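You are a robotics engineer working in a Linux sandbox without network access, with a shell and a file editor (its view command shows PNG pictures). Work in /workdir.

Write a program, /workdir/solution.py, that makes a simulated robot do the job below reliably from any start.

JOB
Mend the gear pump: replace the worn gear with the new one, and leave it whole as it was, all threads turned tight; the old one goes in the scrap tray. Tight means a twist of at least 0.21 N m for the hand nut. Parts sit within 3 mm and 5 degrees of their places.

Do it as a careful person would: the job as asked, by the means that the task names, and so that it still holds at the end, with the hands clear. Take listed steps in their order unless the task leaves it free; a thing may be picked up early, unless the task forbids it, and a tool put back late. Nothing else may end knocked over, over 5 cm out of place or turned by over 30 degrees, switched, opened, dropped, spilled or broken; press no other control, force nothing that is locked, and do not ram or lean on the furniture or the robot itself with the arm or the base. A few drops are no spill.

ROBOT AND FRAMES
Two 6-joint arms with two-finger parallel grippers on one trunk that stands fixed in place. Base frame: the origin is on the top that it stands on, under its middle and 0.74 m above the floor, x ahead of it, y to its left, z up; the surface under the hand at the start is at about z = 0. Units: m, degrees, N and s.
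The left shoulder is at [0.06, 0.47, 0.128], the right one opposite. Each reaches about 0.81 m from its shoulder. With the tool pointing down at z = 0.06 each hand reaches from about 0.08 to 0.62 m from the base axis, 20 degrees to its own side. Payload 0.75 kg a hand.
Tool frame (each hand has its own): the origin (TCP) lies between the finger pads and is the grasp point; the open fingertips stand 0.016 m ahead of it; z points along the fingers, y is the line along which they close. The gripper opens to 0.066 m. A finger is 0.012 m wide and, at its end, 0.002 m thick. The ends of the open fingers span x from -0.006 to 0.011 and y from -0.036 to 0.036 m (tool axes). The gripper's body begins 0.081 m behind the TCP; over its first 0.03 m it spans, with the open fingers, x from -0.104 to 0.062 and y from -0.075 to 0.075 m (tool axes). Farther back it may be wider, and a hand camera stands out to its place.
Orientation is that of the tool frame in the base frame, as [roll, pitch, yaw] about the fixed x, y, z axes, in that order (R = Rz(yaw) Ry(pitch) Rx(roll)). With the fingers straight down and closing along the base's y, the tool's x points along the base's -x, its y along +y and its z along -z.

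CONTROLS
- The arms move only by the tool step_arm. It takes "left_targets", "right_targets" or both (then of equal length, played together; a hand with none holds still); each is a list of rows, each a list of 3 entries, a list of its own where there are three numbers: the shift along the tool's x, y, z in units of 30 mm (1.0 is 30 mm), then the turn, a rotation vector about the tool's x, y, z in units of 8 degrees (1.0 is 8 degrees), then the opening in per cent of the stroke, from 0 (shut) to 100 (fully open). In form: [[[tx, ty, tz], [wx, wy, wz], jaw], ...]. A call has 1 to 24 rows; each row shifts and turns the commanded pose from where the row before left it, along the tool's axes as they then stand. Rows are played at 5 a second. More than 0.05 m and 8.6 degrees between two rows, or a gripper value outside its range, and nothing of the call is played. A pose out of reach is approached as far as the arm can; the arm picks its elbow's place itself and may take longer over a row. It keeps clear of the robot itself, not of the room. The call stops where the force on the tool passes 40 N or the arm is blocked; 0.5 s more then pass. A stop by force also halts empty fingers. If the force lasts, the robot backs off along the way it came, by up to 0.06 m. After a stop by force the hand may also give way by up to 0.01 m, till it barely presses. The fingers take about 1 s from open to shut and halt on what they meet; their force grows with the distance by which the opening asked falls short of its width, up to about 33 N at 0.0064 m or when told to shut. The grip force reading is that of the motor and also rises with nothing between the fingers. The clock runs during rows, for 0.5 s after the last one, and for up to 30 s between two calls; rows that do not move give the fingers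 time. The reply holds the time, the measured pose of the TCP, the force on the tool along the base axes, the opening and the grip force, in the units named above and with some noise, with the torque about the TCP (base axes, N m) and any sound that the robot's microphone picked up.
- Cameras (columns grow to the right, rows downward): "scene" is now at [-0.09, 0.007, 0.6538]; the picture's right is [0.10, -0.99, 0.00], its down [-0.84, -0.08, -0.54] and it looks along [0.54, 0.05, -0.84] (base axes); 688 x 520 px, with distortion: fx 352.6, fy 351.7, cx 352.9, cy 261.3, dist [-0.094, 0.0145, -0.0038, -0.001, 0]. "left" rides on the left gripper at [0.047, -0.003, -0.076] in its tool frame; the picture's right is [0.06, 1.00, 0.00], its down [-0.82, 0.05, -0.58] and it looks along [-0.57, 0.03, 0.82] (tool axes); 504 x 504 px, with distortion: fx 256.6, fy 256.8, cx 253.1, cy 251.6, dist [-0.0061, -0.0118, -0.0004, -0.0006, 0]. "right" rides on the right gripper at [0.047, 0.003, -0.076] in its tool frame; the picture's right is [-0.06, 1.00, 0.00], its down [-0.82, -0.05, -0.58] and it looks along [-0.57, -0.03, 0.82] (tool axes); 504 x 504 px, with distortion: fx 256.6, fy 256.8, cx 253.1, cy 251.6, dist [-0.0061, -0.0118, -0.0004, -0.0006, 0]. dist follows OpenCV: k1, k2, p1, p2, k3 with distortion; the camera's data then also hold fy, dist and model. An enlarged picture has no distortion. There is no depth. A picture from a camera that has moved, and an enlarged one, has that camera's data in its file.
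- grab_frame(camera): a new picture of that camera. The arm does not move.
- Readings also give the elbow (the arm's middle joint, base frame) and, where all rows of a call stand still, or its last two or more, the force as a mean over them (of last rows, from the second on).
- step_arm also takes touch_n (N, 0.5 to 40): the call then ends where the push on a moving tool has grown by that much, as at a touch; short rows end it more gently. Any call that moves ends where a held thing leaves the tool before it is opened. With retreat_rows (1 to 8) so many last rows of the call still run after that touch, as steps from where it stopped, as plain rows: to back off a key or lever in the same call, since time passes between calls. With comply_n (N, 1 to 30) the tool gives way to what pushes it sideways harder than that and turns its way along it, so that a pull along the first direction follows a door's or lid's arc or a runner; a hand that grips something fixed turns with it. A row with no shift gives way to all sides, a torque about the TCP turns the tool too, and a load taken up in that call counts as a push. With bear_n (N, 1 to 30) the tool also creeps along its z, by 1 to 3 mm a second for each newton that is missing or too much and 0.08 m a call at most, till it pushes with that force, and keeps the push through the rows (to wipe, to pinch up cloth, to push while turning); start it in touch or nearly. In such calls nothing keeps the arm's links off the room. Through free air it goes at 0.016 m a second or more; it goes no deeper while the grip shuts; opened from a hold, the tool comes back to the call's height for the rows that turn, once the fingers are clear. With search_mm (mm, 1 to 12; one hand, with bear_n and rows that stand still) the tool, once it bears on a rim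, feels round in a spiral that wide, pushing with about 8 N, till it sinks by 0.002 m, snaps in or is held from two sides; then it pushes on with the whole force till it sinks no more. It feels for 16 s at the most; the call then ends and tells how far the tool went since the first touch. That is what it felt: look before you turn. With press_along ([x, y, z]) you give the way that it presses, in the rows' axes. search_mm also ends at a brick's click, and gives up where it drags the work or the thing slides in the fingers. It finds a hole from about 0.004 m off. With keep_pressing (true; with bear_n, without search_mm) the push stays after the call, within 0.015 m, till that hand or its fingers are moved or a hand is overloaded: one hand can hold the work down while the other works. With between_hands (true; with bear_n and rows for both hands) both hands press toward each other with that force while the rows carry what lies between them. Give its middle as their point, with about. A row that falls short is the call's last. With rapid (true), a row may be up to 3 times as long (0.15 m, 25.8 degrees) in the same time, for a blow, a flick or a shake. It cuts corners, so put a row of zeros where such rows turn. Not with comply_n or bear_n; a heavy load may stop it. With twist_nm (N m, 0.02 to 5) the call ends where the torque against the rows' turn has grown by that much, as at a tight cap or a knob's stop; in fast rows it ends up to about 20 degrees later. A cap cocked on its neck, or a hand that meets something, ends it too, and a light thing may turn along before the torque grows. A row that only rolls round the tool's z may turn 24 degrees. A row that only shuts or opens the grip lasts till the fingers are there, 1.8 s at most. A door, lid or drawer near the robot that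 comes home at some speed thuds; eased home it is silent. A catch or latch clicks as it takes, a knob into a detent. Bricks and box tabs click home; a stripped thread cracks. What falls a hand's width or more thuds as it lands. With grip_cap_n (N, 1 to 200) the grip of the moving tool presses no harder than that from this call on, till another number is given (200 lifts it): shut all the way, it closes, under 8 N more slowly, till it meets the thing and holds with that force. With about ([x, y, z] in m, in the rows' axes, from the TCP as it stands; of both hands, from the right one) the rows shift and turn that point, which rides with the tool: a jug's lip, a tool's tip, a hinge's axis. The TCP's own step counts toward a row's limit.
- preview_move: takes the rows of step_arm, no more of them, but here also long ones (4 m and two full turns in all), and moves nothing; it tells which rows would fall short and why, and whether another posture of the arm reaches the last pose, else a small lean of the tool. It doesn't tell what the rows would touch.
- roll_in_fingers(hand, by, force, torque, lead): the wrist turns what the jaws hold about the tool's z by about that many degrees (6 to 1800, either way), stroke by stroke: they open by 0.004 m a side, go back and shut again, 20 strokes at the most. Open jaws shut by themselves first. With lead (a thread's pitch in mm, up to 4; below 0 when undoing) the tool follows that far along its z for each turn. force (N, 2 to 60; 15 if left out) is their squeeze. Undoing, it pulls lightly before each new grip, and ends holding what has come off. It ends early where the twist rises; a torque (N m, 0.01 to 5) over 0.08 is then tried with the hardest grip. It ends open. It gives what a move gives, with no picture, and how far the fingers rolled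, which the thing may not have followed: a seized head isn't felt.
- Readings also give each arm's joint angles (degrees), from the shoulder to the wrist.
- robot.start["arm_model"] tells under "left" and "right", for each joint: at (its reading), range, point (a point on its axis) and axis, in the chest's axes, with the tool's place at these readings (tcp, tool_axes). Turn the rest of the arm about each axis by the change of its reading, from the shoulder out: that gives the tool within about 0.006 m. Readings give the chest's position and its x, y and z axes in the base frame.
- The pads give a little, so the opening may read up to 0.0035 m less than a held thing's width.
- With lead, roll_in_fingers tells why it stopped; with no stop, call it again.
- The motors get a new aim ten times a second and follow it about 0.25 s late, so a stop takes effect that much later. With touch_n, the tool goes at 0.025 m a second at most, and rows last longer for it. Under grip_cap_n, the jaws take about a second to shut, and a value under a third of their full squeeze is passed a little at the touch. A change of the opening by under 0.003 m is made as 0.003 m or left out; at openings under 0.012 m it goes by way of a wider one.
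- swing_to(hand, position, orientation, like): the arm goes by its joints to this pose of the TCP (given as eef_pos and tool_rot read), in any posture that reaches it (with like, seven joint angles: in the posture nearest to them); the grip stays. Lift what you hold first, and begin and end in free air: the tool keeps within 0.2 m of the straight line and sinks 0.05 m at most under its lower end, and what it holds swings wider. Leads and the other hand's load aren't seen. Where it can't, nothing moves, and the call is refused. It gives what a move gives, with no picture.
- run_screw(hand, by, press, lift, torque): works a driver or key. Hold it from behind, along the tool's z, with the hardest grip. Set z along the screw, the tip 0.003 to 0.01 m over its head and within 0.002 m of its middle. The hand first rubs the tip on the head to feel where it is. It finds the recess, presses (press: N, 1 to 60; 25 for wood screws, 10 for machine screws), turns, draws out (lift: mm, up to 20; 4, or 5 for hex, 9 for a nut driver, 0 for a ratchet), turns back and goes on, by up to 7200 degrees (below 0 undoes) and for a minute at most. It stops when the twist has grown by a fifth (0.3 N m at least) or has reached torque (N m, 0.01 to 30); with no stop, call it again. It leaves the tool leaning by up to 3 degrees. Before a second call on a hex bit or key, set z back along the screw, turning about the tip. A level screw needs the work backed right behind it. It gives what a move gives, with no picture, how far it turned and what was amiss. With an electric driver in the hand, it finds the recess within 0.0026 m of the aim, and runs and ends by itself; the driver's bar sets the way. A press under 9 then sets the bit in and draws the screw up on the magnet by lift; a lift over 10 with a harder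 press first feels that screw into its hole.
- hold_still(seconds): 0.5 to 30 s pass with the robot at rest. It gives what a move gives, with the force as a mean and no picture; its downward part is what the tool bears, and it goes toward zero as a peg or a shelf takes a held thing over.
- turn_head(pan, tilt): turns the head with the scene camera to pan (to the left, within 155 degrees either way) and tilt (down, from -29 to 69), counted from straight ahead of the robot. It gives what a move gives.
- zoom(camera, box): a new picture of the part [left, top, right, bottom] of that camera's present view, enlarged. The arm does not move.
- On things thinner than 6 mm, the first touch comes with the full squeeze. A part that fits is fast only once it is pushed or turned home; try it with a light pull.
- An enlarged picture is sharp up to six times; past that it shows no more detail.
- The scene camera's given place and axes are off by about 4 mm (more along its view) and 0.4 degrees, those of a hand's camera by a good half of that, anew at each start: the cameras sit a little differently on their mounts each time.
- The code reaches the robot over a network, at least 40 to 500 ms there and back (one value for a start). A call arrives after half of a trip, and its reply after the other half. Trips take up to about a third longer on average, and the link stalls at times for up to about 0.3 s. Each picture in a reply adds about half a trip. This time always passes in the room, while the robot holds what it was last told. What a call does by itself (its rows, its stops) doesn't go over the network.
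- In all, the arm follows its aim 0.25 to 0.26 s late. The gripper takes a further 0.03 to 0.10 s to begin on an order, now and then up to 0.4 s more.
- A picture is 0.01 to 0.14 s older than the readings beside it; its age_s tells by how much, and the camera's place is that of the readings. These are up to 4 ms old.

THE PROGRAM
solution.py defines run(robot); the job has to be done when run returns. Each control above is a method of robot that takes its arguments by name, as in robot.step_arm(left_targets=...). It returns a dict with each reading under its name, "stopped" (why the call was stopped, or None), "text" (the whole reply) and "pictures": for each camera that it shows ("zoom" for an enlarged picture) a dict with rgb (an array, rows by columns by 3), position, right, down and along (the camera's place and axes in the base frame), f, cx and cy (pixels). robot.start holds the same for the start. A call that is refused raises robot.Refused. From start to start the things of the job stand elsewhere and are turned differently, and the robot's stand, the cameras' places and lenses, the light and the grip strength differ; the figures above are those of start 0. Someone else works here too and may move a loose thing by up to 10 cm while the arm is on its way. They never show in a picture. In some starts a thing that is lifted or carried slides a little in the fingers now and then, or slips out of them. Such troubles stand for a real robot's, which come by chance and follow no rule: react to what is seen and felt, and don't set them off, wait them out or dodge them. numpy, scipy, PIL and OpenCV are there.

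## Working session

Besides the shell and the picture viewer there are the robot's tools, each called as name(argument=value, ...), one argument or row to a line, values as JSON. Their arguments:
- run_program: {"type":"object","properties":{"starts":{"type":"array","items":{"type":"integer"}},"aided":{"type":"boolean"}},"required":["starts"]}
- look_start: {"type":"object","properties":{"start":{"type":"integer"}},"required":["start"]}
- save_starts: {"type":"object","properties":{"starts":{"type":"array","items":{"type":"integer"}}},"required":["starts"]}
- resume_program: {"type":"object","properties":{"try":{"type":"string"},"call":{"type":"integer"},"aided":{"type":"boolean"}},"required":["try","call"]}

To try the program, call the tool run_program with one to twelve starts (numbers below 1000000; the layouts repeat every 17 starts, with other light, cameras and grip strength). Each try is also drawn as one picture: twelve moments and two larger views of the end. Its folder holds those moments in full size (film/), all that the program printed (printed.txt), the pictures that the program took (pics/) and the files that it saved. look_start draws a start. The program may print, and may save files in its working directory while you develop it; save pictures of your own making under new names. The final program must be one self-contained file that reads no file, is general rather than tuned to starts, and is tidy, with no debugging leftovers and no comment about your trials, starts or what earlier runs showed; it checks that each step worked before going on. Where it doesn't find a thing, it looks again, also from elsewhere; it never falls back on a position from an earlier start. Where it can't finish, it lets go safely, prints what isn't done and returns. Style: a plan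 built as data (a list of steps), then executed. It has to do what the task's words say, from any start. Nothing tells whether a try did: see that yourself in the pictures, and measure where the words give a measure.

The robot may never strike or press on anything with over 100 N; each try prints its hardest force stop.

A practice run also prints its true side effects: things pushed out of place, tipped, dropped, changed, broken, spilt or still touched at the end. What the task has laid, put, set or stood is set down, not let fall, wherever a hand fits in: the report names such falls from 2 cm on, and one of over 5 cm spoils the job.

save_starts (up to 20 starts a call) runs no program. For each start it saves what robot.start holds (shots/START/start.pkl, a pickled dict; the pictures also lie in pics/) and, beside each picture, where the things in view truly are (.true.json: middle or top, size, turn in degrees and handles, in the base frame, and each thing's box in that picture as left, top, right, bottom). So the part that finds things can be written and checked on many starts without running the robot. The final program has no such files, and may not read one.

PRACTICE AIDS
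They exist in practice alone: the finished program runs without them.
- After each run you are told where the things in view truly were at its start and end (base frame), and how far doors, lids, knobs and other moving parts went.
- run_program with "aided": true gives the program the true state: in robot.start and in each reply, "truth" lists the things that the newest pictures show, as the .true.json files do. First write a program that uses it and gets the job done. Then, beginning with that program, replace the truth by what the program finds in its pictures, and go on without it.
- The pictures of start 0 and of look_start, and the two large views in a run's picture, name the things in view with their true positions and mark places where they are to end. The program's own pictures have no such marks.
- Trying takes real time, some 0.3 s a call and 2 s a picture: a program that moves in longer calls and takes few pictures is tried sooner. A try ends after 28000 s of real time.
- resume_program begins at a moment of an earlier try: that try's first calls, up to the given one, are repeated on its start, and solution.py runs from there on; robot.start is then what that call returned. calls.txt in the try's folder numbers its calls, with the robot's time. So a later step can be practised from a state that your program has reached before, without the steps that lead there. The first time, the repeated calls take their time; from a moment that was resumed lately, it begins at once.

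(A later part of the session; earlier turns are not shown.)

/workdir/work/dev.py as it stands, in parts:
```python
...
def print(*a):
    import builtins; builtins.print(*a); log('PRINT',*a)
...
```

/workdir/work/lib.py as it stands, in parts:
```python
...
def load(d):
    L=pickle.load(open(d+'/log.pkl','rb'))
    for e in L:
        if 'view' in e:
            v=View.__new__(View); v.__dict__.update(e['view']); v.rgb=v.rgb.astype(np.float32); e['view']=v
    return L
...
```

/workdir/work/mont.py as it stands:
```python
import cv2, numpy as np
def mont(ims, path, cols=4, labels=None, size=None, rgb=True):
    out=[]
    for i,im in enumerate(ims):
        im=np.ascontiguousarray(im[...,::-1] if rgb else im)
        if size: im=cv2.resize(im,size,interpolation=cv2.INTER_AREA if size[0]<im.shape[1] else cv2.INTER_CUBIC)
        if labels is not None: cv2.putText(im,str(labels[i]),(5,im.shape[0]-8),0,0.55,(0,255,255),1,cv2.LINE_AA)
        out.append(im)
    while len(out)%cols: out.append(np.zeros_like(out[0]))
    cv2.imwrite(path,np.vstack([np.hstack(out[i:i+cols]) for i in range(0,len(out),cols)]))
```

run_program(
  starts=[132,133,134,135,136,137,138,139,140,141,142,143],
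)

```text
start 132: the program ran to its end; ended at 824 s after 450 calls; force stops 0; side effects: none; picture: runs/057_start132/film.png
truly, at the start (base frame, m): new gear middle [0.095, 0.33, 0.025], turned -78.0 degrees; wear plate middle [0.21, 0.222, 0.052], turned -90.0 degrees; bearing plate middle [0.21, 0.222, 0.061], turned -90.0 degrees; pump cover middle [0.21, 0.222, 0.077], turned -90.0 degrees; hand nut middle [0.21, 0.268, 0.084], turned -90.0 degrees; hand nut middle [0.21, 0.176, 0.084], turned -90.0 degrees; scrap tray top [0.154, 0.021, 0.004], turned -78.0 degrees; leaflet middle [0.489, -0.358, 0.133], turned -90.0 degrees; leaflet middle [0.506, 0.113, 0.133], turned -101.0 degrees; vacuum sensor middle [0.34, -0.172, 0.026], turned -90.0 degrees; vent plug middle [0.265, -0.168, 0.024], turned -90.0 degrees; hose nozzle middle [0.19, -0.172, 0.024], turned -90.0 degrees
truly, at the end (base frame, m): wear plate middle [0.21, 0.221, 0.052], turned -90.0 degrees; bearing plate middle [0.21, 0.222, 0.061], turned -90.0 degrees; pump cover middle [0.21, 0.222, 0.076], turned -90.0 degrees; hand nut middle [0.21, 0.268, 0.083], turned -156.0 degrees; hand nut middle [0.21, 0.176, 0.083], turned 24.0 degrees; worn gear middle [0.155, 0.023, 0.029], turned -86.0 degrees; scrap tray top [0.154, 0.021, 0.004], turned -78.0 degrees; scrap tray middle [0.154, 0.021, 0.018], turned -78.0 degrees; centring ring middle [0.176, -0.102, 0.007], turned -90.0 degrees; centring ring middle [0.248, -0.102, 0.007], turned -90.0 degrees; hose nozzle middle [0.19, -0.172, 0.024], turned -90.0 degrees; vent plug middle [0.265, -0.168, 0.024], turned -90.0 degrees; centring ring middle [0.32, -0.102, 0.007], turned -90.0 degrees; leaflet middle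 [0.489, -0.358, 0.133], turned -90.0 degrees; vacuum sensor middle [0.34, -0.172, 0.026], turned -90.0 degrees; leaflet middle [0.506, 0.113, 0.133], turned -101.0 degrees
The pump is mended.

start 133: the program ran to its end; ended at 871 s after 460 calls; force stops 0; side effects: none; picture: runs/057_start133/film.png
truly, at the start (base frame, m): new gear middle [0.377, 0.204, 0.025], turned 109.0 degrees; wear plate middle [0.26, 0.272, 0.052], turned -90.0 degrees; bearing plate middle [0.26, 0.272, 0.061], turned -90.0 degrees; pump cover middle [0.26, 0.272, 0.077], turned -90.0 degrees; hand nut middle [0.26, 0.318, 0.084], turned -90.0 degrees; hand nut middle [0.26, 0.226, 0.084], turned -90.0 degrees; scrap tray top [0.161, 0.097, 0.004], turned -102.0 degrees; stirrer gland middle [0.262, -0.669, 0.077], turned -90.0 degrees; stem thermometer middle [0.2, -0.669, 0.049], turned -90.0 degrees; leaflet middle [0.539, -0.308, 0.133], turned -90.0 degrees; paddle stirrer middle [0.475, -0.765, 0.09], turned -90.0 degrees
truly, at the end (base frame, m): new gear middle [0.26, 0.256, 0.04], turned 108.0 degrees; wear plate middle [0.26, 0.272, 0.052], turned -90.0 degrees; bearing plate middle [0.26, 0.272, 0.061], turned -90.0 degrees; pump cover middle [0.26, 0.272, 0.077], turned -90.0 degrees; hand nut middle [0.26, 0.318, 0.084], turned 174.0 degrees; hand nut middle [0.26, 0.226, 0.084], turned 21.0 degrees; worn gear middle [0.161, 0.1, 0.029], turned -103.0 degrees; scrap tray top [0.161, 0.097, 0.004], turned -102.0 degrees; scrap tray middle [0.161, 0.097, 0.018], turned -102.0 degrees; centring ring middle [0.226, -0.052, 0.007], turned -90.0 degrees; centring ring middle [0.298, -0.052, 0.007], turned -90.0 degrees; stirrer gland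 middle [0.262, -0.669, 0.077], turned -90.0 degrees; hose nozzle middle [0.24, -0.122, 0.024], turned -90.0 degrees; stem thermometer middle [0.2, -0.669, 0.049], turned -90.0 degrees; vent plug middle [0.315, -0.118, 0.024], turned -90.0 degrees; thermometer pocket middle [0.138, -0.669, 0.05], turned -90.0 degrees
go over the left nut again: the arm could not follow
The pump is mended.

start 134: the program ran to its end; ended at 755 s after 457 calls; force stops 0; side effects: none; picture: runs/057_start134/film.png
truly, at the start (base frame, m): new gear middle [0.221, 0.405, 0.025], turned 63.0 degrees; wear plate middle [0.26, 0.272, 0.052], turned -90.0 degrees; bearing plate middle [0.26, 0.272, 0.061], turned -90.0 degrees; pump cover middle [0.26, 0.272, 0.077], turned -90.0 degrees; hand nut middle [0.26, 0.318, 0.084], turned -90.0 degrees; hand nut middle [0.26, 0.226, 0.084], turned -90.0 degrees; scrap tray top [0.329, 0.097, 0.004], turned -96.0 degrees; stirrer gland middle [0.262, -0.669, 0.077], turned -90.0 degrees; stem thermometer middle [0.2, -0.669, 0.049], turned -90.0 degrees; leaflet middle [0.539, -0.308, 0.133], turned -90.0 degrees; leaflet middle [0.519, 0.186, 0.133], turned -87.0 degrees; scrap tray middle [0.329, 0.097, 0.018], turned -96.0 degrees
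truly, at the end (base frame, m): new gear middle [0.26, 0.256, 0.04], turned 72.0 degrees; wear plate middle [0.26, 0.271, 0.052], turned -90.0 degrees; bearing plate middle [0.261, 0.271, 0.061], turned -90.0 degrees; pump cover middle [0.261, 0.272, 0.076], turned -90.0 degrees; hand nut middle [0.26, 0.318, 0.083], turned 169.0 degrees; hand nut middle [0.26, 0.226, 0.083], turned 18.0 degrees; worn gear middle [0.331, 0.1, 0.029], turned -86.0 degrees; scrap tray top [0.329, 0.097, 0.004], turned -96.0 degrees; scrap tray middle [0.329, 0.097, 0.018], turned -96.0 degrees; leaflet middle [0.519, 0.186, 0.133], turned -87.0 degrees; centring ring middle [0.298, -0.052, 0.007], turned -90.0 degrees; centring ring middle [0.37, -0.052, 0.007], turned -90.0 degrees; centring ring middle [0.226, -0.052, 0.007], turned -90.0 degrees; vent plug middle [0.315, -0.118, 0.024], turned -90.0 degrees; vacuum sensor middle [0.39, -0.122, 0.026], turned -90.0 degrees; stirrer gland middle [0.262, -0.669, 0.077], turned -90.0 degrees
put back the wear plate: a part is no longer where it was
The pump is mended.

start 135: the program ran to its end; ended at 719 s after 425 calls; force stops 0; side effects: none; picture: runs/057_start135/film.png
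truly, at the start (base frame, m): new gear middle [0.113, 0.351, 0.025], turned -113.0 degrees; wear plate middle [0.26, 0.272, 0.052], turned -90.0 degrees; bearing plate middle [0.26, 0.272, 0.061], turned -90.0 degrees; pump cover middle [0.26, 0.272, 0.077], turned -90.0 degrees; hand nut middle [0.26, 0.318, 0.084], turned -90.0 degrees; hand nut middle [0.26, 0.226, 0.084], turned -90.0 degrees; scrap tray top [0.303, 0.109, 0.004], turned 173.0 degrees; leaflet middle [0.552, 0.323, 0.133], turned -71.0 degrees; stirrer gland middle [0.262, -0.669, 0.077], turned -90.0 degrees; stem thermometer middle [0.2, -0.669, 0.049], turned -90.0 degrees; leaflet middle [0.539, -0.308, 0.133], turned -90.0 degrees; scrap tray middle [0.303, 0.109, 0.018], turned 173.0 degrees
truly, at the end (base frame, m): wear plate middle [0.261, 0.272, 0.052], turned -90.0 degrees; bearing plate middle [0.261, 0.272, 0.061], turned -90.0 degrees; pump cover middle [0.261, 0.271, 0.077], turned -90.0 degrees; hand nut middle [0.26, 0.318, 0.084], turned 145.0 degrees; hand nut middle [0.26, 0.226, 0.084], turned 2.0 degrees; worn gear middle [0.305, 0.108, 0.029], turned -86.0 degrees; scrap tray top [0.303, 0.109, 0.004], turned 173.0 degrees; scrap tray middle [0.303, 0.109, 0.018], turned 173.0 degrees; centring ring middle [0.298, -0.052, 0.007], turned -90.0 degrees; centring ring middle [0.37, -0.052, 0.007], turned -90.0 degrees; centring ring middle [0.226, -0.052, 0.007], turned -90.0 degrees; vent plug middle [0.315, -0.118, 0.024], turned -90.0 degrees; stirrer gland middle [0.262, -0.669, 0.077], turned -90.0 degrees; hose nozzle middle [0.24, -0.122, 0.024], turned -90.0 degrees; vacuum sensor middle [0.39, -0.122, 0.026], turned -90.0 degrees; stem thermometer middle [0.2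, -0.669, 0.049], turned -90.0 degrees
The pump is mended.

start 136: the program ran to its end; ended at 823 s after 437 calls; force stops 0; side effects: none; picture: runs/057_start136/film.png
truly, at the start (base frame, m): new gear middle [0.191, 0.278, 0.025], turned -36.0 degrees; wear plate middle [0.26, 0.272, 0.052], turned -90.0 degrees; bearing plate middle [0.26, 0.272, 0.061], turned -90.0 degrees; pump cover middle [0.26, 0.272, 0.077], turned -90.0 degrees; hand nut middle [0.26, 0.318, 0.084], turned -90.0 degrees; hand nut middle [0.26, 0.226, 0.084], turned -90.0 degrees; scrap tray top [0.206, 0.076, 0.004], turned -100.0 degrees; stirrer gland middle [0.262, -0.669, 0.077], turned -90.0 degrees; stem thermometer middle [0.2, -0.669, 0.049], turned -90.0 degrees; leaflet middle [0.556, 0.26, 0.133], turned -84.0 degrees; leaflet middle [0.539, -0.308, 0.133], turned -90.0 degrees; paddle stirrer middle [0.475, -0.765, 0.09], turned -90.0 degrees
truly, at the end (base frame, m): new gear middle [0.26, 0.256, 0.04], turned 36.0 degrees; wear plate middle [0.26, 0.271, 0.052], turned -90.0 degrees; bearing plate middle [0.26, 0.271, 0.061], turned -90.0 degrees; pump cover middle [0.26, 0.272, 0.076], turned -90.0 degrees; hand nut middle [0.26, 0.318, 0.083], turned 179.0 degrees; hand nut middle [0.26, 0.226, 0.083], turned 0.0 degrees; worn gear middle [0.206, 0.079, 0.029], turned -87.0 degrees; scrap tray top [0.206, 0.076, 0.004], turned -100.0 degrees; scrap tray middle [0.206, 0.076, 0.018], turned -100.0 degrees; centring ring middle [0.226, -0.052, 0.007], turned -90.0 degrees; centring ring middle [0.298, -0.052, 0.007], turned -90.0 degrees; hose nozzle middle [0.24, -0.122, 0.024], turned -90.0 degrees; vent plug middle [0.315,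 -0.118, 0.024], turned -90.0 degrees; centring ring middle [0.37, -0.052, 0.007], turned -90.0 degrees; stirrer gland middle [0.262, -0.669, 0.077], turned -90.0 degrees; stem thermometer middle [0.2, -0.669, 0.049], turned -90.0 degrees
The pump is mended.

start 137: the program ran to its end; ended at 869 s after 474 calls; force stops 0; side effects: none; picture: runs/057_start137/film.png
truly, at the start (base frame, m): new gear middle [0.371, 0.276, 0.025], turned -87.0 degrees; wear plate middle [0.26, 0.272, 0.052], turned -90.0 degrees; bearing plate middle [0.26, 0.272, 0.061], turned -90.0 degrees; pump cover middle [0.26, 0.272, 0.077], turned -90.0 degrees; hand nut middle [0.26, 0.318, 0.084], turned -90.0 degrees; hand nut middle [0.26, 0.226, 0.084], turned -90.0 degrees; scrap tray top [0.163, 0.066, 0.004], turned -101.0 degrees; stirrer gland middle [0.262, -0.669, 0.077], turned -90.0 degrees; stem thermometer middle [0.2, -0.669, 0.049], turned -90.0 degrees; thermometer pocket middle [0.138, -0.669, 0.05], turned -90.0 degrees; leaflet middle [0.539, -0.308, 0.133], turned -90.0 degrees; leaflet middle [0.548, 0.195, 0.133], turned -102.0 degrees; paddle stirrer middle [0.475, -0.765, 0.09], turned -90.0 degrees
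truly, at the end (base frame, m): new gear middle [0.26, 0.256, 0.04], turned -72.0 degrees; wear plate middle [0.26, 0.272, 0.052], turned -90.0 degrees; bearing plate middle [0.26, 0.271, 0.061], turned -90.0 degrees; pump cover middle [0.26, 0.272, 0.077], turned -90.0 degrees; hand nut middle [0.26, 0.318, 0.084], turned 159.0 degrees; hand nut middle [0.26, 0.226, 0.084], turned 10.0 degrees; worn gear middle [0.165, 0.067, 0.029], turned -87.0 degrees; scrap tray top [0.163, 0.066, 0.004], turned -101.0 degrees; scrap tray middle [0.163, 0.066, 0.018], turned -101.0 degrees; centring ring middle [0.226, -0.052, 0.007], turned -90.0 degrees; centring ring middle [0.298, -0.052, 0.007], turned -90.0 degrees; hose nozzle middle [0.24, -0.122, 0.024], turned -90.0 degrees; stirrer gland middle [0.262, -0.669, 0.077], turned -90.0 degrees; vent plug middle [0.315, -0.118, 0.024], turned -90.0 degrees; stem thermometer middle [0.2, -0.669, 0.049], turned -90.0 degrees; centring ring middle [0.37, -0.052, 0.007], turned -90.0 degrees
screw on the left nut: a part is no longer where it was
The pump is mended.

start 138: the program ran to its end; ended at 835 s after 459 calls; force stops 0; side effects: none; picture: runs/057_start138/film.png
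truly, at the start (base frame, m): new gear middle [0.375, 0.333, 0.025], turned 86.0 degrees; wear plate middle [0.26, 0.222, 0.052], turned -90.0 degrees; bearing plate middle [0.26, 0.222, 0.061], turned -90.0 degrees; pump cover middle [0.26, 0.222, 0.077], turned -90.0 degrees; hand nut middle [0.26, 0.268, 0.084], turned -90.0 degrees; hand nut middle [0.26, 0.176, 0.084], turned -90.0 degrees; scrap tray top [0.232, 0.017, 0.004], turned -76.0 degrees; leaflet middle [0.539, -0.358, 0.133], turned -90.0 degrees; stirrer gland middle [0.262, -0.719, 0.077], turned -90.0 degrees; stem thermometer middle [0.2, -0.719, 0.049], turned -90.0 degrees; leaflet middle [0.566, 0.221, 0.133], turned -97.0 degrees; vent plug middle [0.315, -0.168, 0.024], turned -90.0 degrees; hose nozzle middle [0.24, -0.172, 0.024], turned -90.0 degrees; vacuum sensor middle [0.39, -0.172, 0.026], turned -90.0 degrees
truly, at the end (base frame, m): new gear middle [0.26, 0.207, 0.04], turned 108.0 degrees; wear plate middle [0.259, 0.223, 0.052], turned -90.0 degrees; bearing plate middle [0.259, 0.223, 0.061], turned -90.0 degrees; pump cover middle [0.26, 0.221, 0.077], turned -90.0 degrees; hand nut middle [0.26, 0.268, 0.084], turned 146.0 degrees; hand nut middle [0.26, 0.176, 0.084], turned 36.0 degrees; worn gear middle [0.233, 0.017, 0.029], turned -87.0 degrees; scrap tray top [0.232, 0.017, 0.004], turned -76.0 degrees; scrap tray middle [0.232, 0.017, 0.018], turned -76.0 degrees; centring ring middle [0.226, -0.102, 0.007], turned -90.0 degrees; centring ring middle [0.298, -0.102, 0.007], turned -90.0 degrees; hose nozzle middle [0.24, -0.172, 0.024], turned -90.0 degrees; centring ring middle [0.37, -0.102, 0.007], turned -90.0 degrees; vent plug middle [0.315, -0.168, 0.024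], turned -90.0 degrees; vacuum sensor middle [0.39, -0.172, 0.026], turned -90.0 degrees; stirrer gland middle [0.262, -0.719, 0.077], turned -90.0 degrees
The pump is mended.

start 139: the program ran to its end; ended at 711 s after 457 calls; force stops 0; side effects: none; picture: runs/057_start139/film.png
truly, at the start (base frame, m): new gear middle [0.355, 0.317, 0.025], turned 89.0 degrees; wear plate middle [0.26, 0.272, 0.052], turned -90.0 degrees; bearing plate middle [0.26, 0.272, 0.061], turned -90.0 degrees; pump cover middle [0.26, 0.272, 0.077], turned -90.0 degrees; hand nut middle [0.26, 0.318, 0.084], turned -90.0 degrees; hand nut middle [0.26, 0.226, 0.084], turned -90.0 degrees; scrap tray top [0.357, 0.085, 0.004], turned -101.0 degrees; stirrer gland middle [0.262, -0.669, 0.077], turned -90.0 degrees; stem thermometer middle [0.2, -0.669, 0.049], turned -90.0 degrees; leaflet middle [0.556, 0.274, 0.133], turned -93.0 degrees; leaflet middle [0.539, -0.308, 0.133], turned -90.0 degrees; scrap tray middle [0.357, 0.085, 0.018], turned -101.0 degrees
truly, at the end (base frame, m): new gear middle [0.26, 0.256, 0.04], turned 108.0 degrees; wear plate middle [0.261, 0.272, 0.052], turned -90.0 degrees; bearing plate middle [0.261, 0.271, 0.061], turned -90.0 degrees; pump cover middle [0.26, 0.272, 0.077], turned -90.0 degrees; hand nut middle [0.26, 0.318, 0.084], turned -97.0 degrees; hand nut middle [0.26, 0.226, 0.084], turned 8.0 degrees; worn gear middle [0.357, 0.087, 0.029], turned -87.0 degrees; scrap tray top [0.357, 0.085, 0.004], turned -101.0 degrees; scrap tray middle [0.357, 0.085, 0.018], turned -101.0 degrees; centring ring middle [0.37, -0.052, 0.007], turned -90.0 degrees; centring ring middle [0.298, -0.052, 0.007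], turned -90.0 degrees; vacuum sensor middle [0.39, -0.122, 0.026], turned -90.0 degrees; vent plug middle [0.315, -0.118, 0.024], turned -90.0 degrees; centring ring middle [0.226, -0.052, 0.007], turned -90.0 degrees; leaflet middle [0.556, 0.274, 0.133], turned -93.0 degrees; stirrer gland middle [0.262, -0.669, 0.077], turned -90.0 degrees
screw on the left nut: a part is no longer where it was
The pump is mended.

start 140: the program ran to its end; ended at 734 s after 424 calls; force stops 0; side effects: none; picture: runs/057_start140/film.png
truly, at the start (base frame, m): new gear middle [0.326, 0.478, 0.025], turned 168.0 degrees; wear plate middle [0.26, 0.322, 0.052], turned -90.0 degrees; bearing plate middle [0.26, 0.322, 0.061], turned -90.0 degrees; pump cover middle [0.26, 0.322, 0.077], turned -90.0 degrees; hand nut middle [0.26, 0.368, 0.084], turned -90.0 degrees; hand nut middle [0.26, 0.276, 0.084], turned -90.0 degrees; scrap tray top [0.222, 0.119, 0.004], turned -58.0 degrees; stirrer gland middle [0.262, -0.619, 0.077], turned -90.0 degrees; stem thermometer middle [0.2, -0.619, 0.049], turned -90.0 degrees; leaflet middle [0.539, -0.258, 0.133], turned -90.0 degrees; scrap tray middle [0.222, 0.119, 0.018], turned -58.0 degrees; leaflet middle [0.564, 0.203, 0.133], turned -85.0 degrees; head plate middle [0.152, -0.745, 0.022], turned 90.0 degrees
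truly, at the end (base frame, m): new gear middle [0.26, 0.307, 0.04], turned -180.0 degrees; wear plate middle [0.26, 0.322, 0.052], turned -90.0 degrees; bearing plate middle [0.26, 0.322, 0.061], turned -90.0 degrees; pump cover middle [0.26, 0.322, 0.077], turned -90.0 degrees; hand nut middle [0.26, 0.368, 0.084], turned -174.0 degrees; hand nut middle [0.26, 0.276, 0.084], turned -3.0 degrees; worn gear middle [0.22, 0.119, 0.029], turned -87.0 degrees; scrap tray top [0.222, 0.119, 0.004], turned -58.0 degrees; scrap tray middle [0.222, 0.119, 0.018], turned -58.0 degrees; centring ring middle [0.226, -0.002, 0.007], turned -90.0 degrees; centring ring middle [0.298, -0.002, 0.007], turned -90.0 degrees; stirrer gland middle [0.262, -0.619, 0.077], turned -90.0 degrees; hose nozzle middle [0.24, -0.072, 0.024], turned -90.0 degrees; stem thermometer middle [0.2, -0.619, 0.049], turned -90.0 degrees; vent plug middle [0.315, -0.068, 0.024], turned -90.0 degrees; centring ring middle [0.37, -0.002, 0.007], turned -90.0 degrees
The pump is mended.

start 141: the program ran to its end; ended at 865 s after 503 calls; force stops 0; side effects: none; picture: runs/057_start141/film.png
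truly, at the start (base frame, m): new gear middle [0.323, 0.23, 0.025], turned 57.0 degrees; wear plate middle [0.26, 0.272, 0.052], turned -90.0 degrees; bearing plate middle [0.26, 0.272, 0.061], turned -90.0 degrees; pump cover middle [0.26, 0.272, 0.077], turned -90.0 degrees; hand nut middle [0.26, 0.318, 0.084], turned -90.0 degrees; hand nut middle [0.26, 0.226, 0.084], turned -90.0 degrees; scrap tray top [0.239, 0.055, 0.004], turned -83.0 degrees; stirrer gland middle [0.262, -0.669, 0.077], turned -90.0 degrees; stem thermometer middle [0.2, -0.669, 0.049], turned -90.0 degrees; leaflet middle [0.536, 0.34, 0.133], turned -91.0 degrees; leaflet middle [0.539, -0.308, 0.133], turned -90.0 degrees
truly, at the end (base frame, m): drive gear middle [0.26, 0.287, 0.04], turned -91.0 degrees; new gear middle [0.26, 0.256, 0.04], turned -36.0 degrees; wear plate middle [0.26, 0.272, 0.052], turned -90.0 degrees; bearing plate middle [0.26, 0.272, 0.061], turned -90.0 degrees; pump cover middle [0.261, 0.272, 0.077], turned -90.0 degrees; hand nut middle [0.26, 0.318, 0.084], turned 177.0 degrees; hand nut middle [0.26, 0.226, 0.084], turned 29.0 degrees; worn gear middle [0.239, 0.054, 0.029], turned -87.0 degrees; scrap tray top [0.239, 0.055, 0.004], turned -83.0 degrees; scrap tray middle [0.239, 0.055, 0.018], turned -83.0 degrees; centring ring middle [0.226, -0.052, 0.007], turned -90.0 degrees; centring ring middle [0.298, -0.052, 0.007], turned -90.0 degrees; hose nozzle middle [0.24, -0.122, 0.024], turned -90.0 degrees; vent plug middle [0.315, -0.118, 0.024], turned -90.0 degrees; centring ring middle [0.37, -0.052, 0.007], turned -90.0 degrees; vacuum sensor middle [0.39, -0.122, 0.026], turned -90.0 degrees
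put in the new gear: a part is no longer where it was
The pump is mended.

start 142: the program ran to its end; ended at 872 s after 450 calls; force stops 0; side effects: none; picture: runs/057_start142/film.png
truly, at the start (base frame, m): new gear middle [0.346, 0.195, 0.025], turned -98.0 degrees; wear plate middle [0.26, 0.272, 0.052], turned -90.0 degrees; bearing plate middle [0.26, 0.272, 0.061], turned -90.0 degrees; pump cover middle [0.26, 0.272, 0.077], turned -90.0 degrees; hand nut middle [0.26, 0.318, 0.084], turned -90.0 degrees; hand nut middle [0.26, 0.226, 0.084], turned -90.0 degrees; scrap tray top [0.217, 0.099, 0.004], turned -107.0 degrees; leaflet middle [0.496, 0.29, 0.133], turned -91.0 degrees; stirrer gland middle [0.262, -0.669, 0.077], turned -90.0 degrees; stem thermometer middle [0.2, -0.669, 0.049], turned -90.0 degrees; leaflet middle [0.539, -0.308, 0.133], turned -90.0 degrees
truly, at the end (base frame, m): new gear middle [0.26, 0.256, 0.04], turned 0.0 degrees; wear plate middle [0.26, 0.272, 0.052], turned -90.0 degrees; bearing plate middle [0.26, 0.272, 0.061], turned -90.0 degrees; pump cover middle [0.26, 0.271, 0.077], turned -90.0 degrees; hand nut middle [0.26, 0.318, 0.084], turned -173.0 degrees; hand nut middle [0.26, 0.226, 0.084], turned -17.0 degrees; worn gear middle [0.216, 0.1, 0.029], turned -87.0 degrees; scrap tray top [0.217, 0.099, 0.004], turned -107.0 degrees; scrap tray middle [0.217, 0.099, 0.018], turned -107.0 degrees; centring ring middle [0.226, -0.052, 0.007], turned -90.0 degrees; centring ring middle [0.298, -0.052, 0.007], turned -90.0 degrees; hose nozzle middle [0.24, -0.122, 0.024], turned -90.0 degrees; centring ring middle [0.37, -0.052, 0.007], turned -90.0 degrees; stirrer gland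 middle [0.262, -0.669, 0.077], turned -90.0 degrees; vent plug middle [0.315, -0.118, 0.024], turned -90.0 degrees; stem thermometer middle [0.2, -0.669, 0.049], turned -90.0 degrees
The pump is mended.

start 143: the program ran to its end; ended at 669 s after 432 calls; force stops 0; side effects: none; picture: runs/057_start143/film.png
truly, at the start (base frame, m): new gear middle [0.187, 0.378, 0.025], turned -165.0 degrees; wear plate middle [0.26, 0.272, 0.052], turned -90.0 degrees; bearing plate middle [0.26, 0.272, 0.061], turned -90.0 degrees; pump cover middle [0.26, 0.272, 0.077], turned -90.0 degrees; hand nut middle [0.26, 0.318, 0.084], turned -90.0 degrees; hand nut middle [0.26, 0.226, 0.084], turned -90.0 degrees; scrap tray top [0.155, 0.102, 0.004], turned -121.0 degrees; stirrer gland middle [0.262, -0.669, 0.077], turned -90.0 degrees; stem thermometer middle [0.2, -0.669, 0.049], turned -90.0 degrees; leaflet middle [0.539, -0.308, 0.133], turned -90.0 degrees; leaflet middle [0.578, 0.197, 0.133], turned -78.0 degrees; paddle stirrer middle [0.475, -0.765, 0.09], turned -90.0 degrees; scrap tray middle [0.155, 0.102, 0.018], turned -121.0 degrees
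truly, at the end (base frame, m): new gear middle [0.26, 0.257, 0.04], turned 144.0 degrees; wear plate middle [0.26, 0.271, 0.052], turned -90.0 degrees; bearing plate middle [0.261, 0.272, 0.061], turned -90.0 degrees; pump cover middle [0.261, 0.272, 0.076], turned -90.0 degrees; hand nut middle [0.26, 0.318, 0.083], turned -180.0 degrees; hand nut middle [0.26, 0.226, 0.083], turned 0.0 degrees; worn gear middle [0.155, 0.103, 0.029], turned -101.0 degrees; scrap tray top [0.155, 0.102, 0.004], turned -121.0 degrees; scrap tray middle [0.155, 0.102, 0.018], turned -121.0 degrees; centring ring middle [0.226, -0.052, 0.007], turned -90.0 degrees; centring ring middle [0.298, -0.052, 0.007], turned -90.0 degrees; stirrer gland middle [0.262, -0.669, 0.077], turned -90.0 degrees; hose nozzle middle [0.24, -0.122, 0.024], turned -90.0 degrees; stem thermometer middle [0.2, -0.669, 0.049], turned -90.0 degrees; vent plug middle [0.315, -0.118, 0.024], turned -90.0 degrees; centring ring middle [0.37, -0.052, 0.007], turned -90.0 degrees
The pump is mended.
```

```bash
cd /workdir && cmp solution.py work/sol_051.py && echo identical
cat work/films.py; for s in 132 135; do ls runs/057_start$s/film; ls runs/057_start$s/pics | wc -l; ls runs/057_start$s/pics | grep png | tr '\n' ' ' | cut -c1-2600; echo; done
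```

```text
identical
import sys,cv2,glob,numpy as np
sys.path.insert(0,'/workdir/work')
from mont import mont
ims=[cv2.imread(p) for p in sys.argv[3:]]
mont(ims,'/workdir/work/a.png',int(sys.argv[1]),size=(int(sys.argv[2]),int(int(sys.argv[2])*ims[0].shape[0]/ims[0].shape[1])),rgb=False)
00_0s.png
01_23s.png
02_77s.png
03_105s.png
04_151s.png
05_195s.png
06_269s.png
07_335s.png
08_465s.png
09_577s.png
10_755s.png
11_824s.png
296
000_left.png 000_right.png 000_scene.png 003_scene.png 004_zoom.png 005_zoom.png 006_zoom.png 007_zoom.png 008_zoom.png 011_zoom.png 012_left.png 014_zoom.png 015_zoom.png 018_zoom.png 019_zoom.png 049_zoom.png 050_zoom.png 053_zoom.png 062_zoom.png 065_zoom.png 066_zoom.png 068_zoom.png 069_zoom.png 101_zoom.png 102_zoom.png 105_zoom.png 113_zoom.png 115_zoom.png 116_zoom.png 118_zoom.png 119_zoom.png 126_zoom.png 127_zoom.png 129_zoom.png 137_zoom.png 140_zoom.png 141_zoom.png 143_zoom.png 144_zoom.png 149_zoom.png 150_zoom.png 153_zoom.png 161_zoom.png 163_zoom.png 164_zoom.png 166_zoom.png 167_zoom.png 173_zoom.png 174_zoom.png 176_zoom.png 184_zoom.png 186_zoom.png 187_zoom.png 188_zoom.png 189_zoom.png 190_zoom.png 192_zoom.png 193_zoom.png 195_zoom.png 196_zoom.png 203_zoom.png 205_zoom.png 207_zoom.png 215_zoom.png 217_zoom.png 220_zoom.png 223_zoom.png 227_zoom.png 229_zoom.png 230_zoom.png 231_zoom.png 234_zoom.png 235_zoom.png 237_zoom.png 240_zoom.png 243_zoom.png 244_zoom.png 246_zoom.png 248_zoom.png 255_zoom.png 257_zoom.png 258_zoom.png 261_zoom.png 262_zoom.png 269_zoom.png 271_zoom.png 275_zoom.png 276_zoom.png 278_zoom.png 280_zoom.png 286_zoom.png 288_zoom.png 290_zoom.png 293_zoom.png 294_zoom.png 298_zoom.png 300_zoom.png 303_zoom.png 304_zoom.png 306_zoom.png 308_zoom.png 316_zoom.png 318_zoom.png 319_zoom.png 322_zoom.png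 323_zoom.png 330_zoom.png 333_zoom.png 336_zoom.png 337_zoom.png 339_zoom.png 341_zoom.png 349_zoom.png 351_zoom.png 352_zoom.png 356_zoom.png 357_zoom.png 359_zoom.png 361_zoom.png 364_zoom.png 365_zoom.png 367_zoom.png 368_zoom.png 403_zoom.png 404_zoom.png 406_zoom.png 408_zoom.png 412_zoom.png 414_zoom.png 415_zoom.png 418_zoom.png 419_zoom.png 427_zoom.png 429_zoom.png 432_zoom.png 433_zoom.png 435_zoom.png 436_zoom.png 468_zoom.png 469_zoom.png 471_zoom.png 472_zoom.png 474_zoom.png 475_zoom.png 491_zoom.png 492_zoom.png 494_zoom.png 496_zoom.png 

00_0s.png
01_25s.png
02_60s.png
03_99s.png
04_136s.png
05_174s.png
06_223s.png
07_278s.png
08_348s.png
09_485s.png
10_602s.png
11_719s.png
296
000_left.png 000_right.png 000_scene.png 003_scene.png 004_zoom.png 005_zoom.png 006_zoom.png 007_zoom.png 008_zoom.png 011_zoom.png 012_left.png 014_zoom.png 015_zoom.png 018_zoom.png 019_zoom.png 050_zoom.png 051_zoom.png 054_zoom.png 062_zoom.png 065_zoom.png 066_zoom.png 068_zoom.png 069_zoom.png 096_zoom.png 097_zoom.png 100_zoom.png 108_zoom.png 110_zoom.png 111_zoom.png 113_zoom.png 114_zoom.png 121_zoom.png 122_zoom.png 124_zoom.png 132_zoom.png 134_zoom.png 135_zoom.png 138_zoom.png 139_zoom.png 143_zoom.png 144_zoom.png 146_zoom.png 154_zoom.png 156_zoom.png 157_zoom.png 160_zoom.png 161_zoom.png 165_zoom.png 166_zoom.png 168_zoom.png 176_zoom.png 178_zoom.png 179_zoom.png 180_zoom.png 181_zoom.png 182_zoom.png 185_zoom.png 186_zoom.png 188_zoom.png 189_zoom.png 193_zoom.png 196_zoom.png 198_zoom.png 205_zoom.png 207_zoom.png 210_zoom.png 212_zoom.png 216_zoom.png 218_zoom.png 219_zoom.png 220_zoom.png 224_zoom.png 225_zoom.png 232_zoom.png 234_zoom.png 237_zoom.png 238_zoom.png 240_zoom.png 243_zoom.png 249_zoom.png 251_zoom.png 252_zoom.png 255_zoom.png 256_zoom.png 258_zoom.png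 261_zoom.png 264_zoom.png 265_zoom.png 267_zoom.png 269_zoom.png 273_zoom.png 276_zoom.png 277_zoom.png 280_zoom.png 281_zoom.png 285_zoom.png 287_zoom.png 290_zoom.png 291_zoom.png 293_zoom.png 295_zoom.png 300_zoom.png 302_zoom.png 303_zoom.png 306_zoom.png 307_zoom.png 310_zoom.png 312_zoom.png 315_zoom.png 316_zoom.png 318_zoom.png 321_zoom.png 328_zoom.png 330_zoom.png 331_zoom.png 334_zoom.png 335_zoom.png 337_zoom.png 339_zoom.png 342_zoom.png 343_zoom.png 346_zoom.png 347_zoom.png 381_zoom.png 382_zoom.png 385_zoom.png 387_zoom.png 391_zoom.png 393_zoom.png 394_zoom.png 397_zoom.png 398_zoom.png 402_zoom.png 404_zoom.png 407_zoom.png 408_zoom.png 410_zoom.png 411_zoom.png 446_zoom.png 447_zoom.png 449_zoom.png 450_zoom.png 452_zoom.png 453_zoom.png 463_zoom.png 464_zoom.png 466_zoom.png 468_zoom.png 
```

View /workdir/runs/057_start132/film.png

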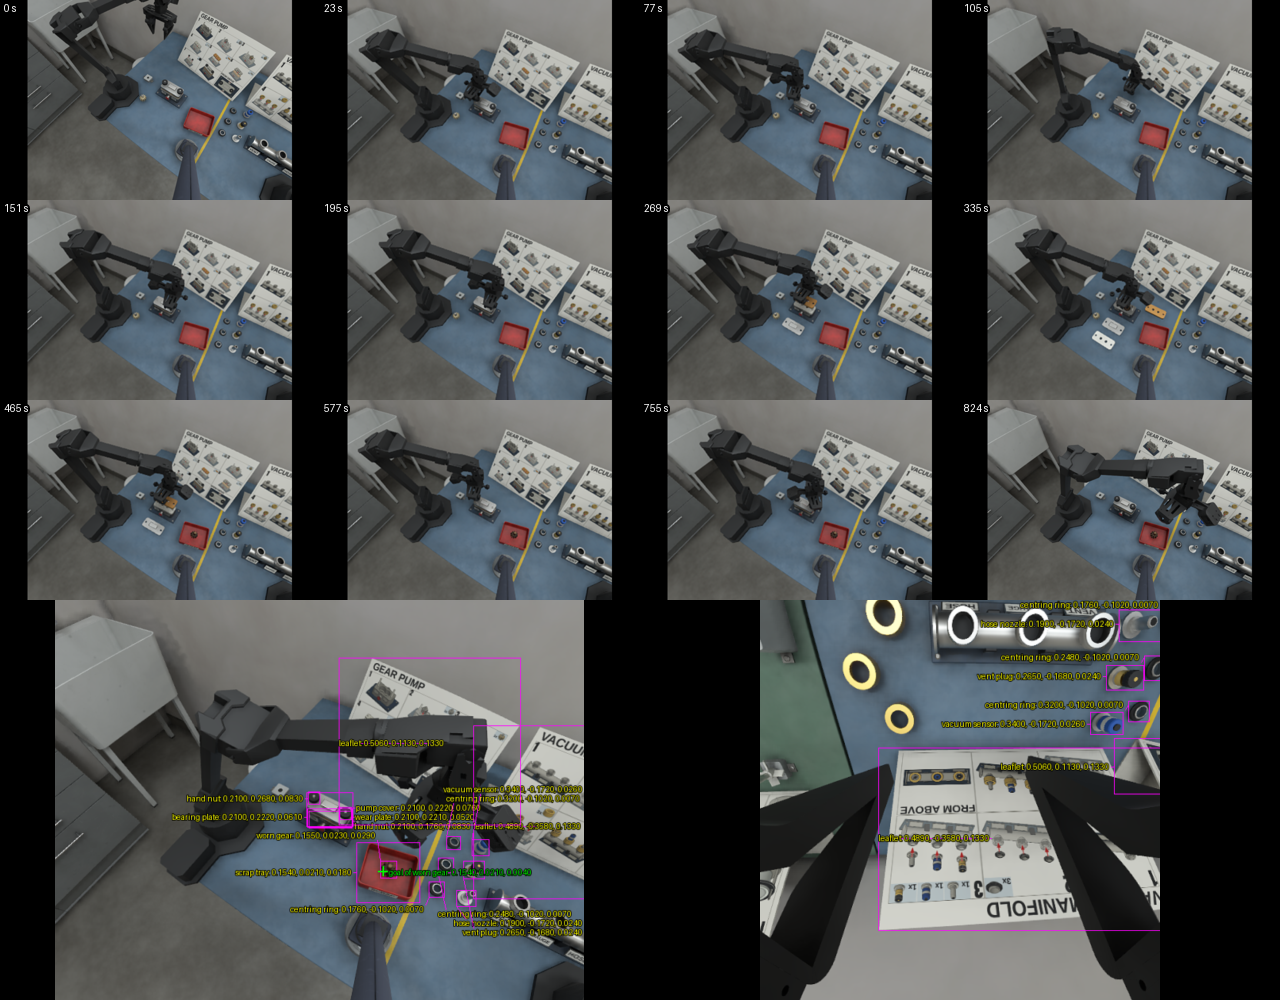

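View /workdir/runs/057_start135/film.png

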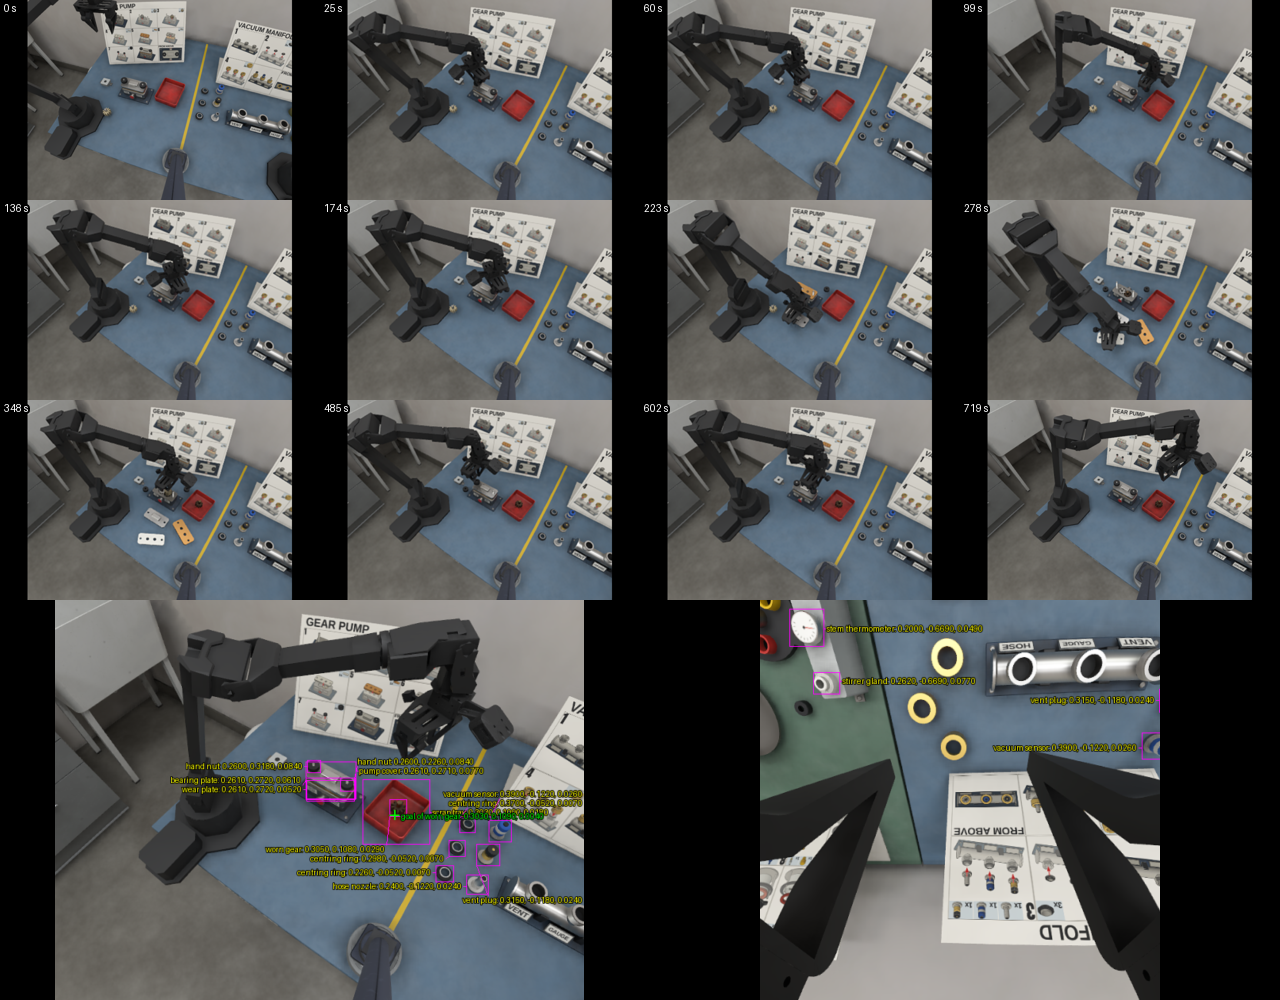

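```bash
cd /workdir && a=runs/057_start132/pics; b=runs/057_start135/pics; python3 work/films.py 4 320 $a/{189,244,246,248}_zoom.png $b/{181,237,238,240}_zoom.png
```

```text
(no output)
```

View /workdir/work/a.png

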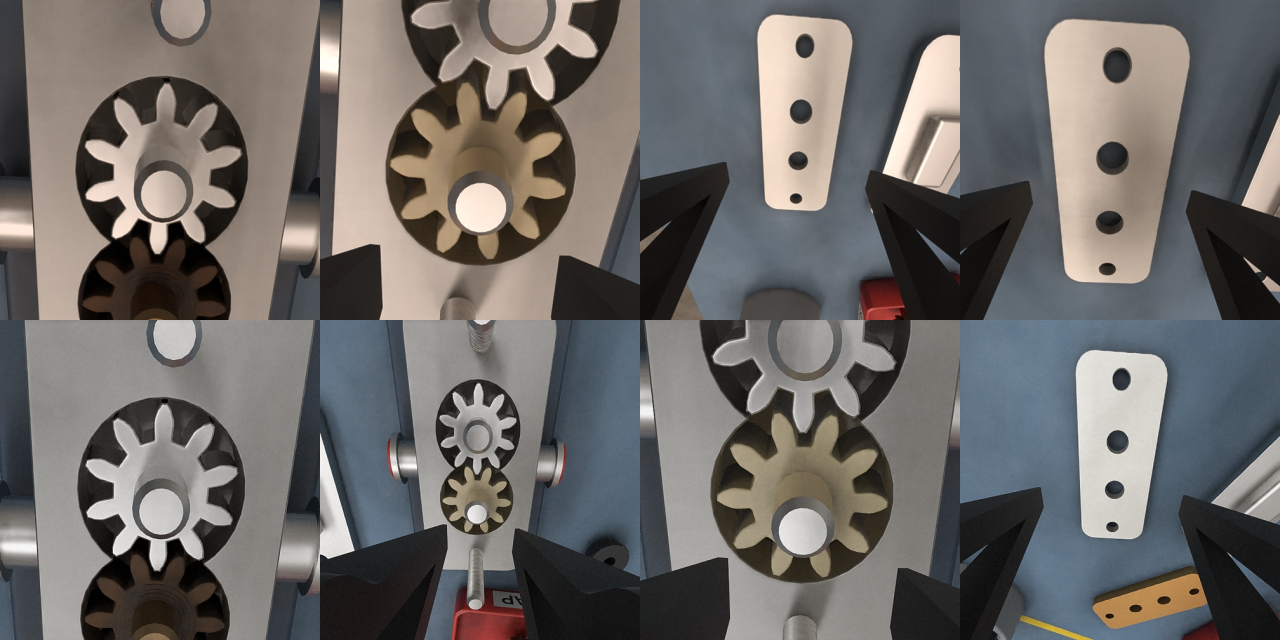

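```bash
cd /workdir && cat > work/t110.py <<'E'
import sys,glob,json,os,cv2,numpy as np
sys.path.insert(0,'/workdir/work')
from mont import mont
def pics(run):
    out=[]
    for p in sorted(glob.glob(f'/workdir/runs/{run}/pics/*.png')):
        j=json.load(open(p[:-4]+'.json')); out.append((int(os.path.basename(p)[:3]),p,np.array(j['position'])))
    return out
if sys.argv[1]=='list':
    for run in sys.argv[2:]:
        print(run,'scene zooms at',[n for n,p,pos in pics(run) if pos[2]>.55 and n>10])
else:
    ims=[];labs=[]
    for spec in sys.argv[2:]:
        run,at=spec.split(':'); L=pics(run); k=[n for n,_,_ in L].index(int(at))
        for n,p,pos in L[k-4:k+2]:
            ims.append(cv2.resize(cv2.imread(p),(250,250))); labs.append('%s %d z%.0f'%(run[-3:],n,pos[2]*1e3))
    mont(ims,'/workdir/work/a.png',6,labels=labs,size=(250,250),rgb=False)
E
python3 work/t110.py list 051_start121 057_start134 057_start137 057_start139 057_start141 057_start133
```

```text
051_start121 scene zooms at [50, 102, 125, 148, 170, 221, 233, 255]
057_start134 scene zooms at [51, 99, 123, 145, 167, 247]
057_start137 scene zooms at [58, 106, 130, 153, 175, 360]
057_start139 scene zooms at [51, 101, 125, 150, 174, 342]
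057_start141 scene zooms at [11, 13, 58, 105, 129, 151, 173, 215, 225, 236, 250, 270]
057_start133 scene zooms at [47, 98, 121, 144, 167]
```

```bash
cd /workdir && python3 work/t110.py show 051_start121:221 057_start134:247 057_start137:360 057_start139:342 057_start141:215
```

```text
(no output)
```

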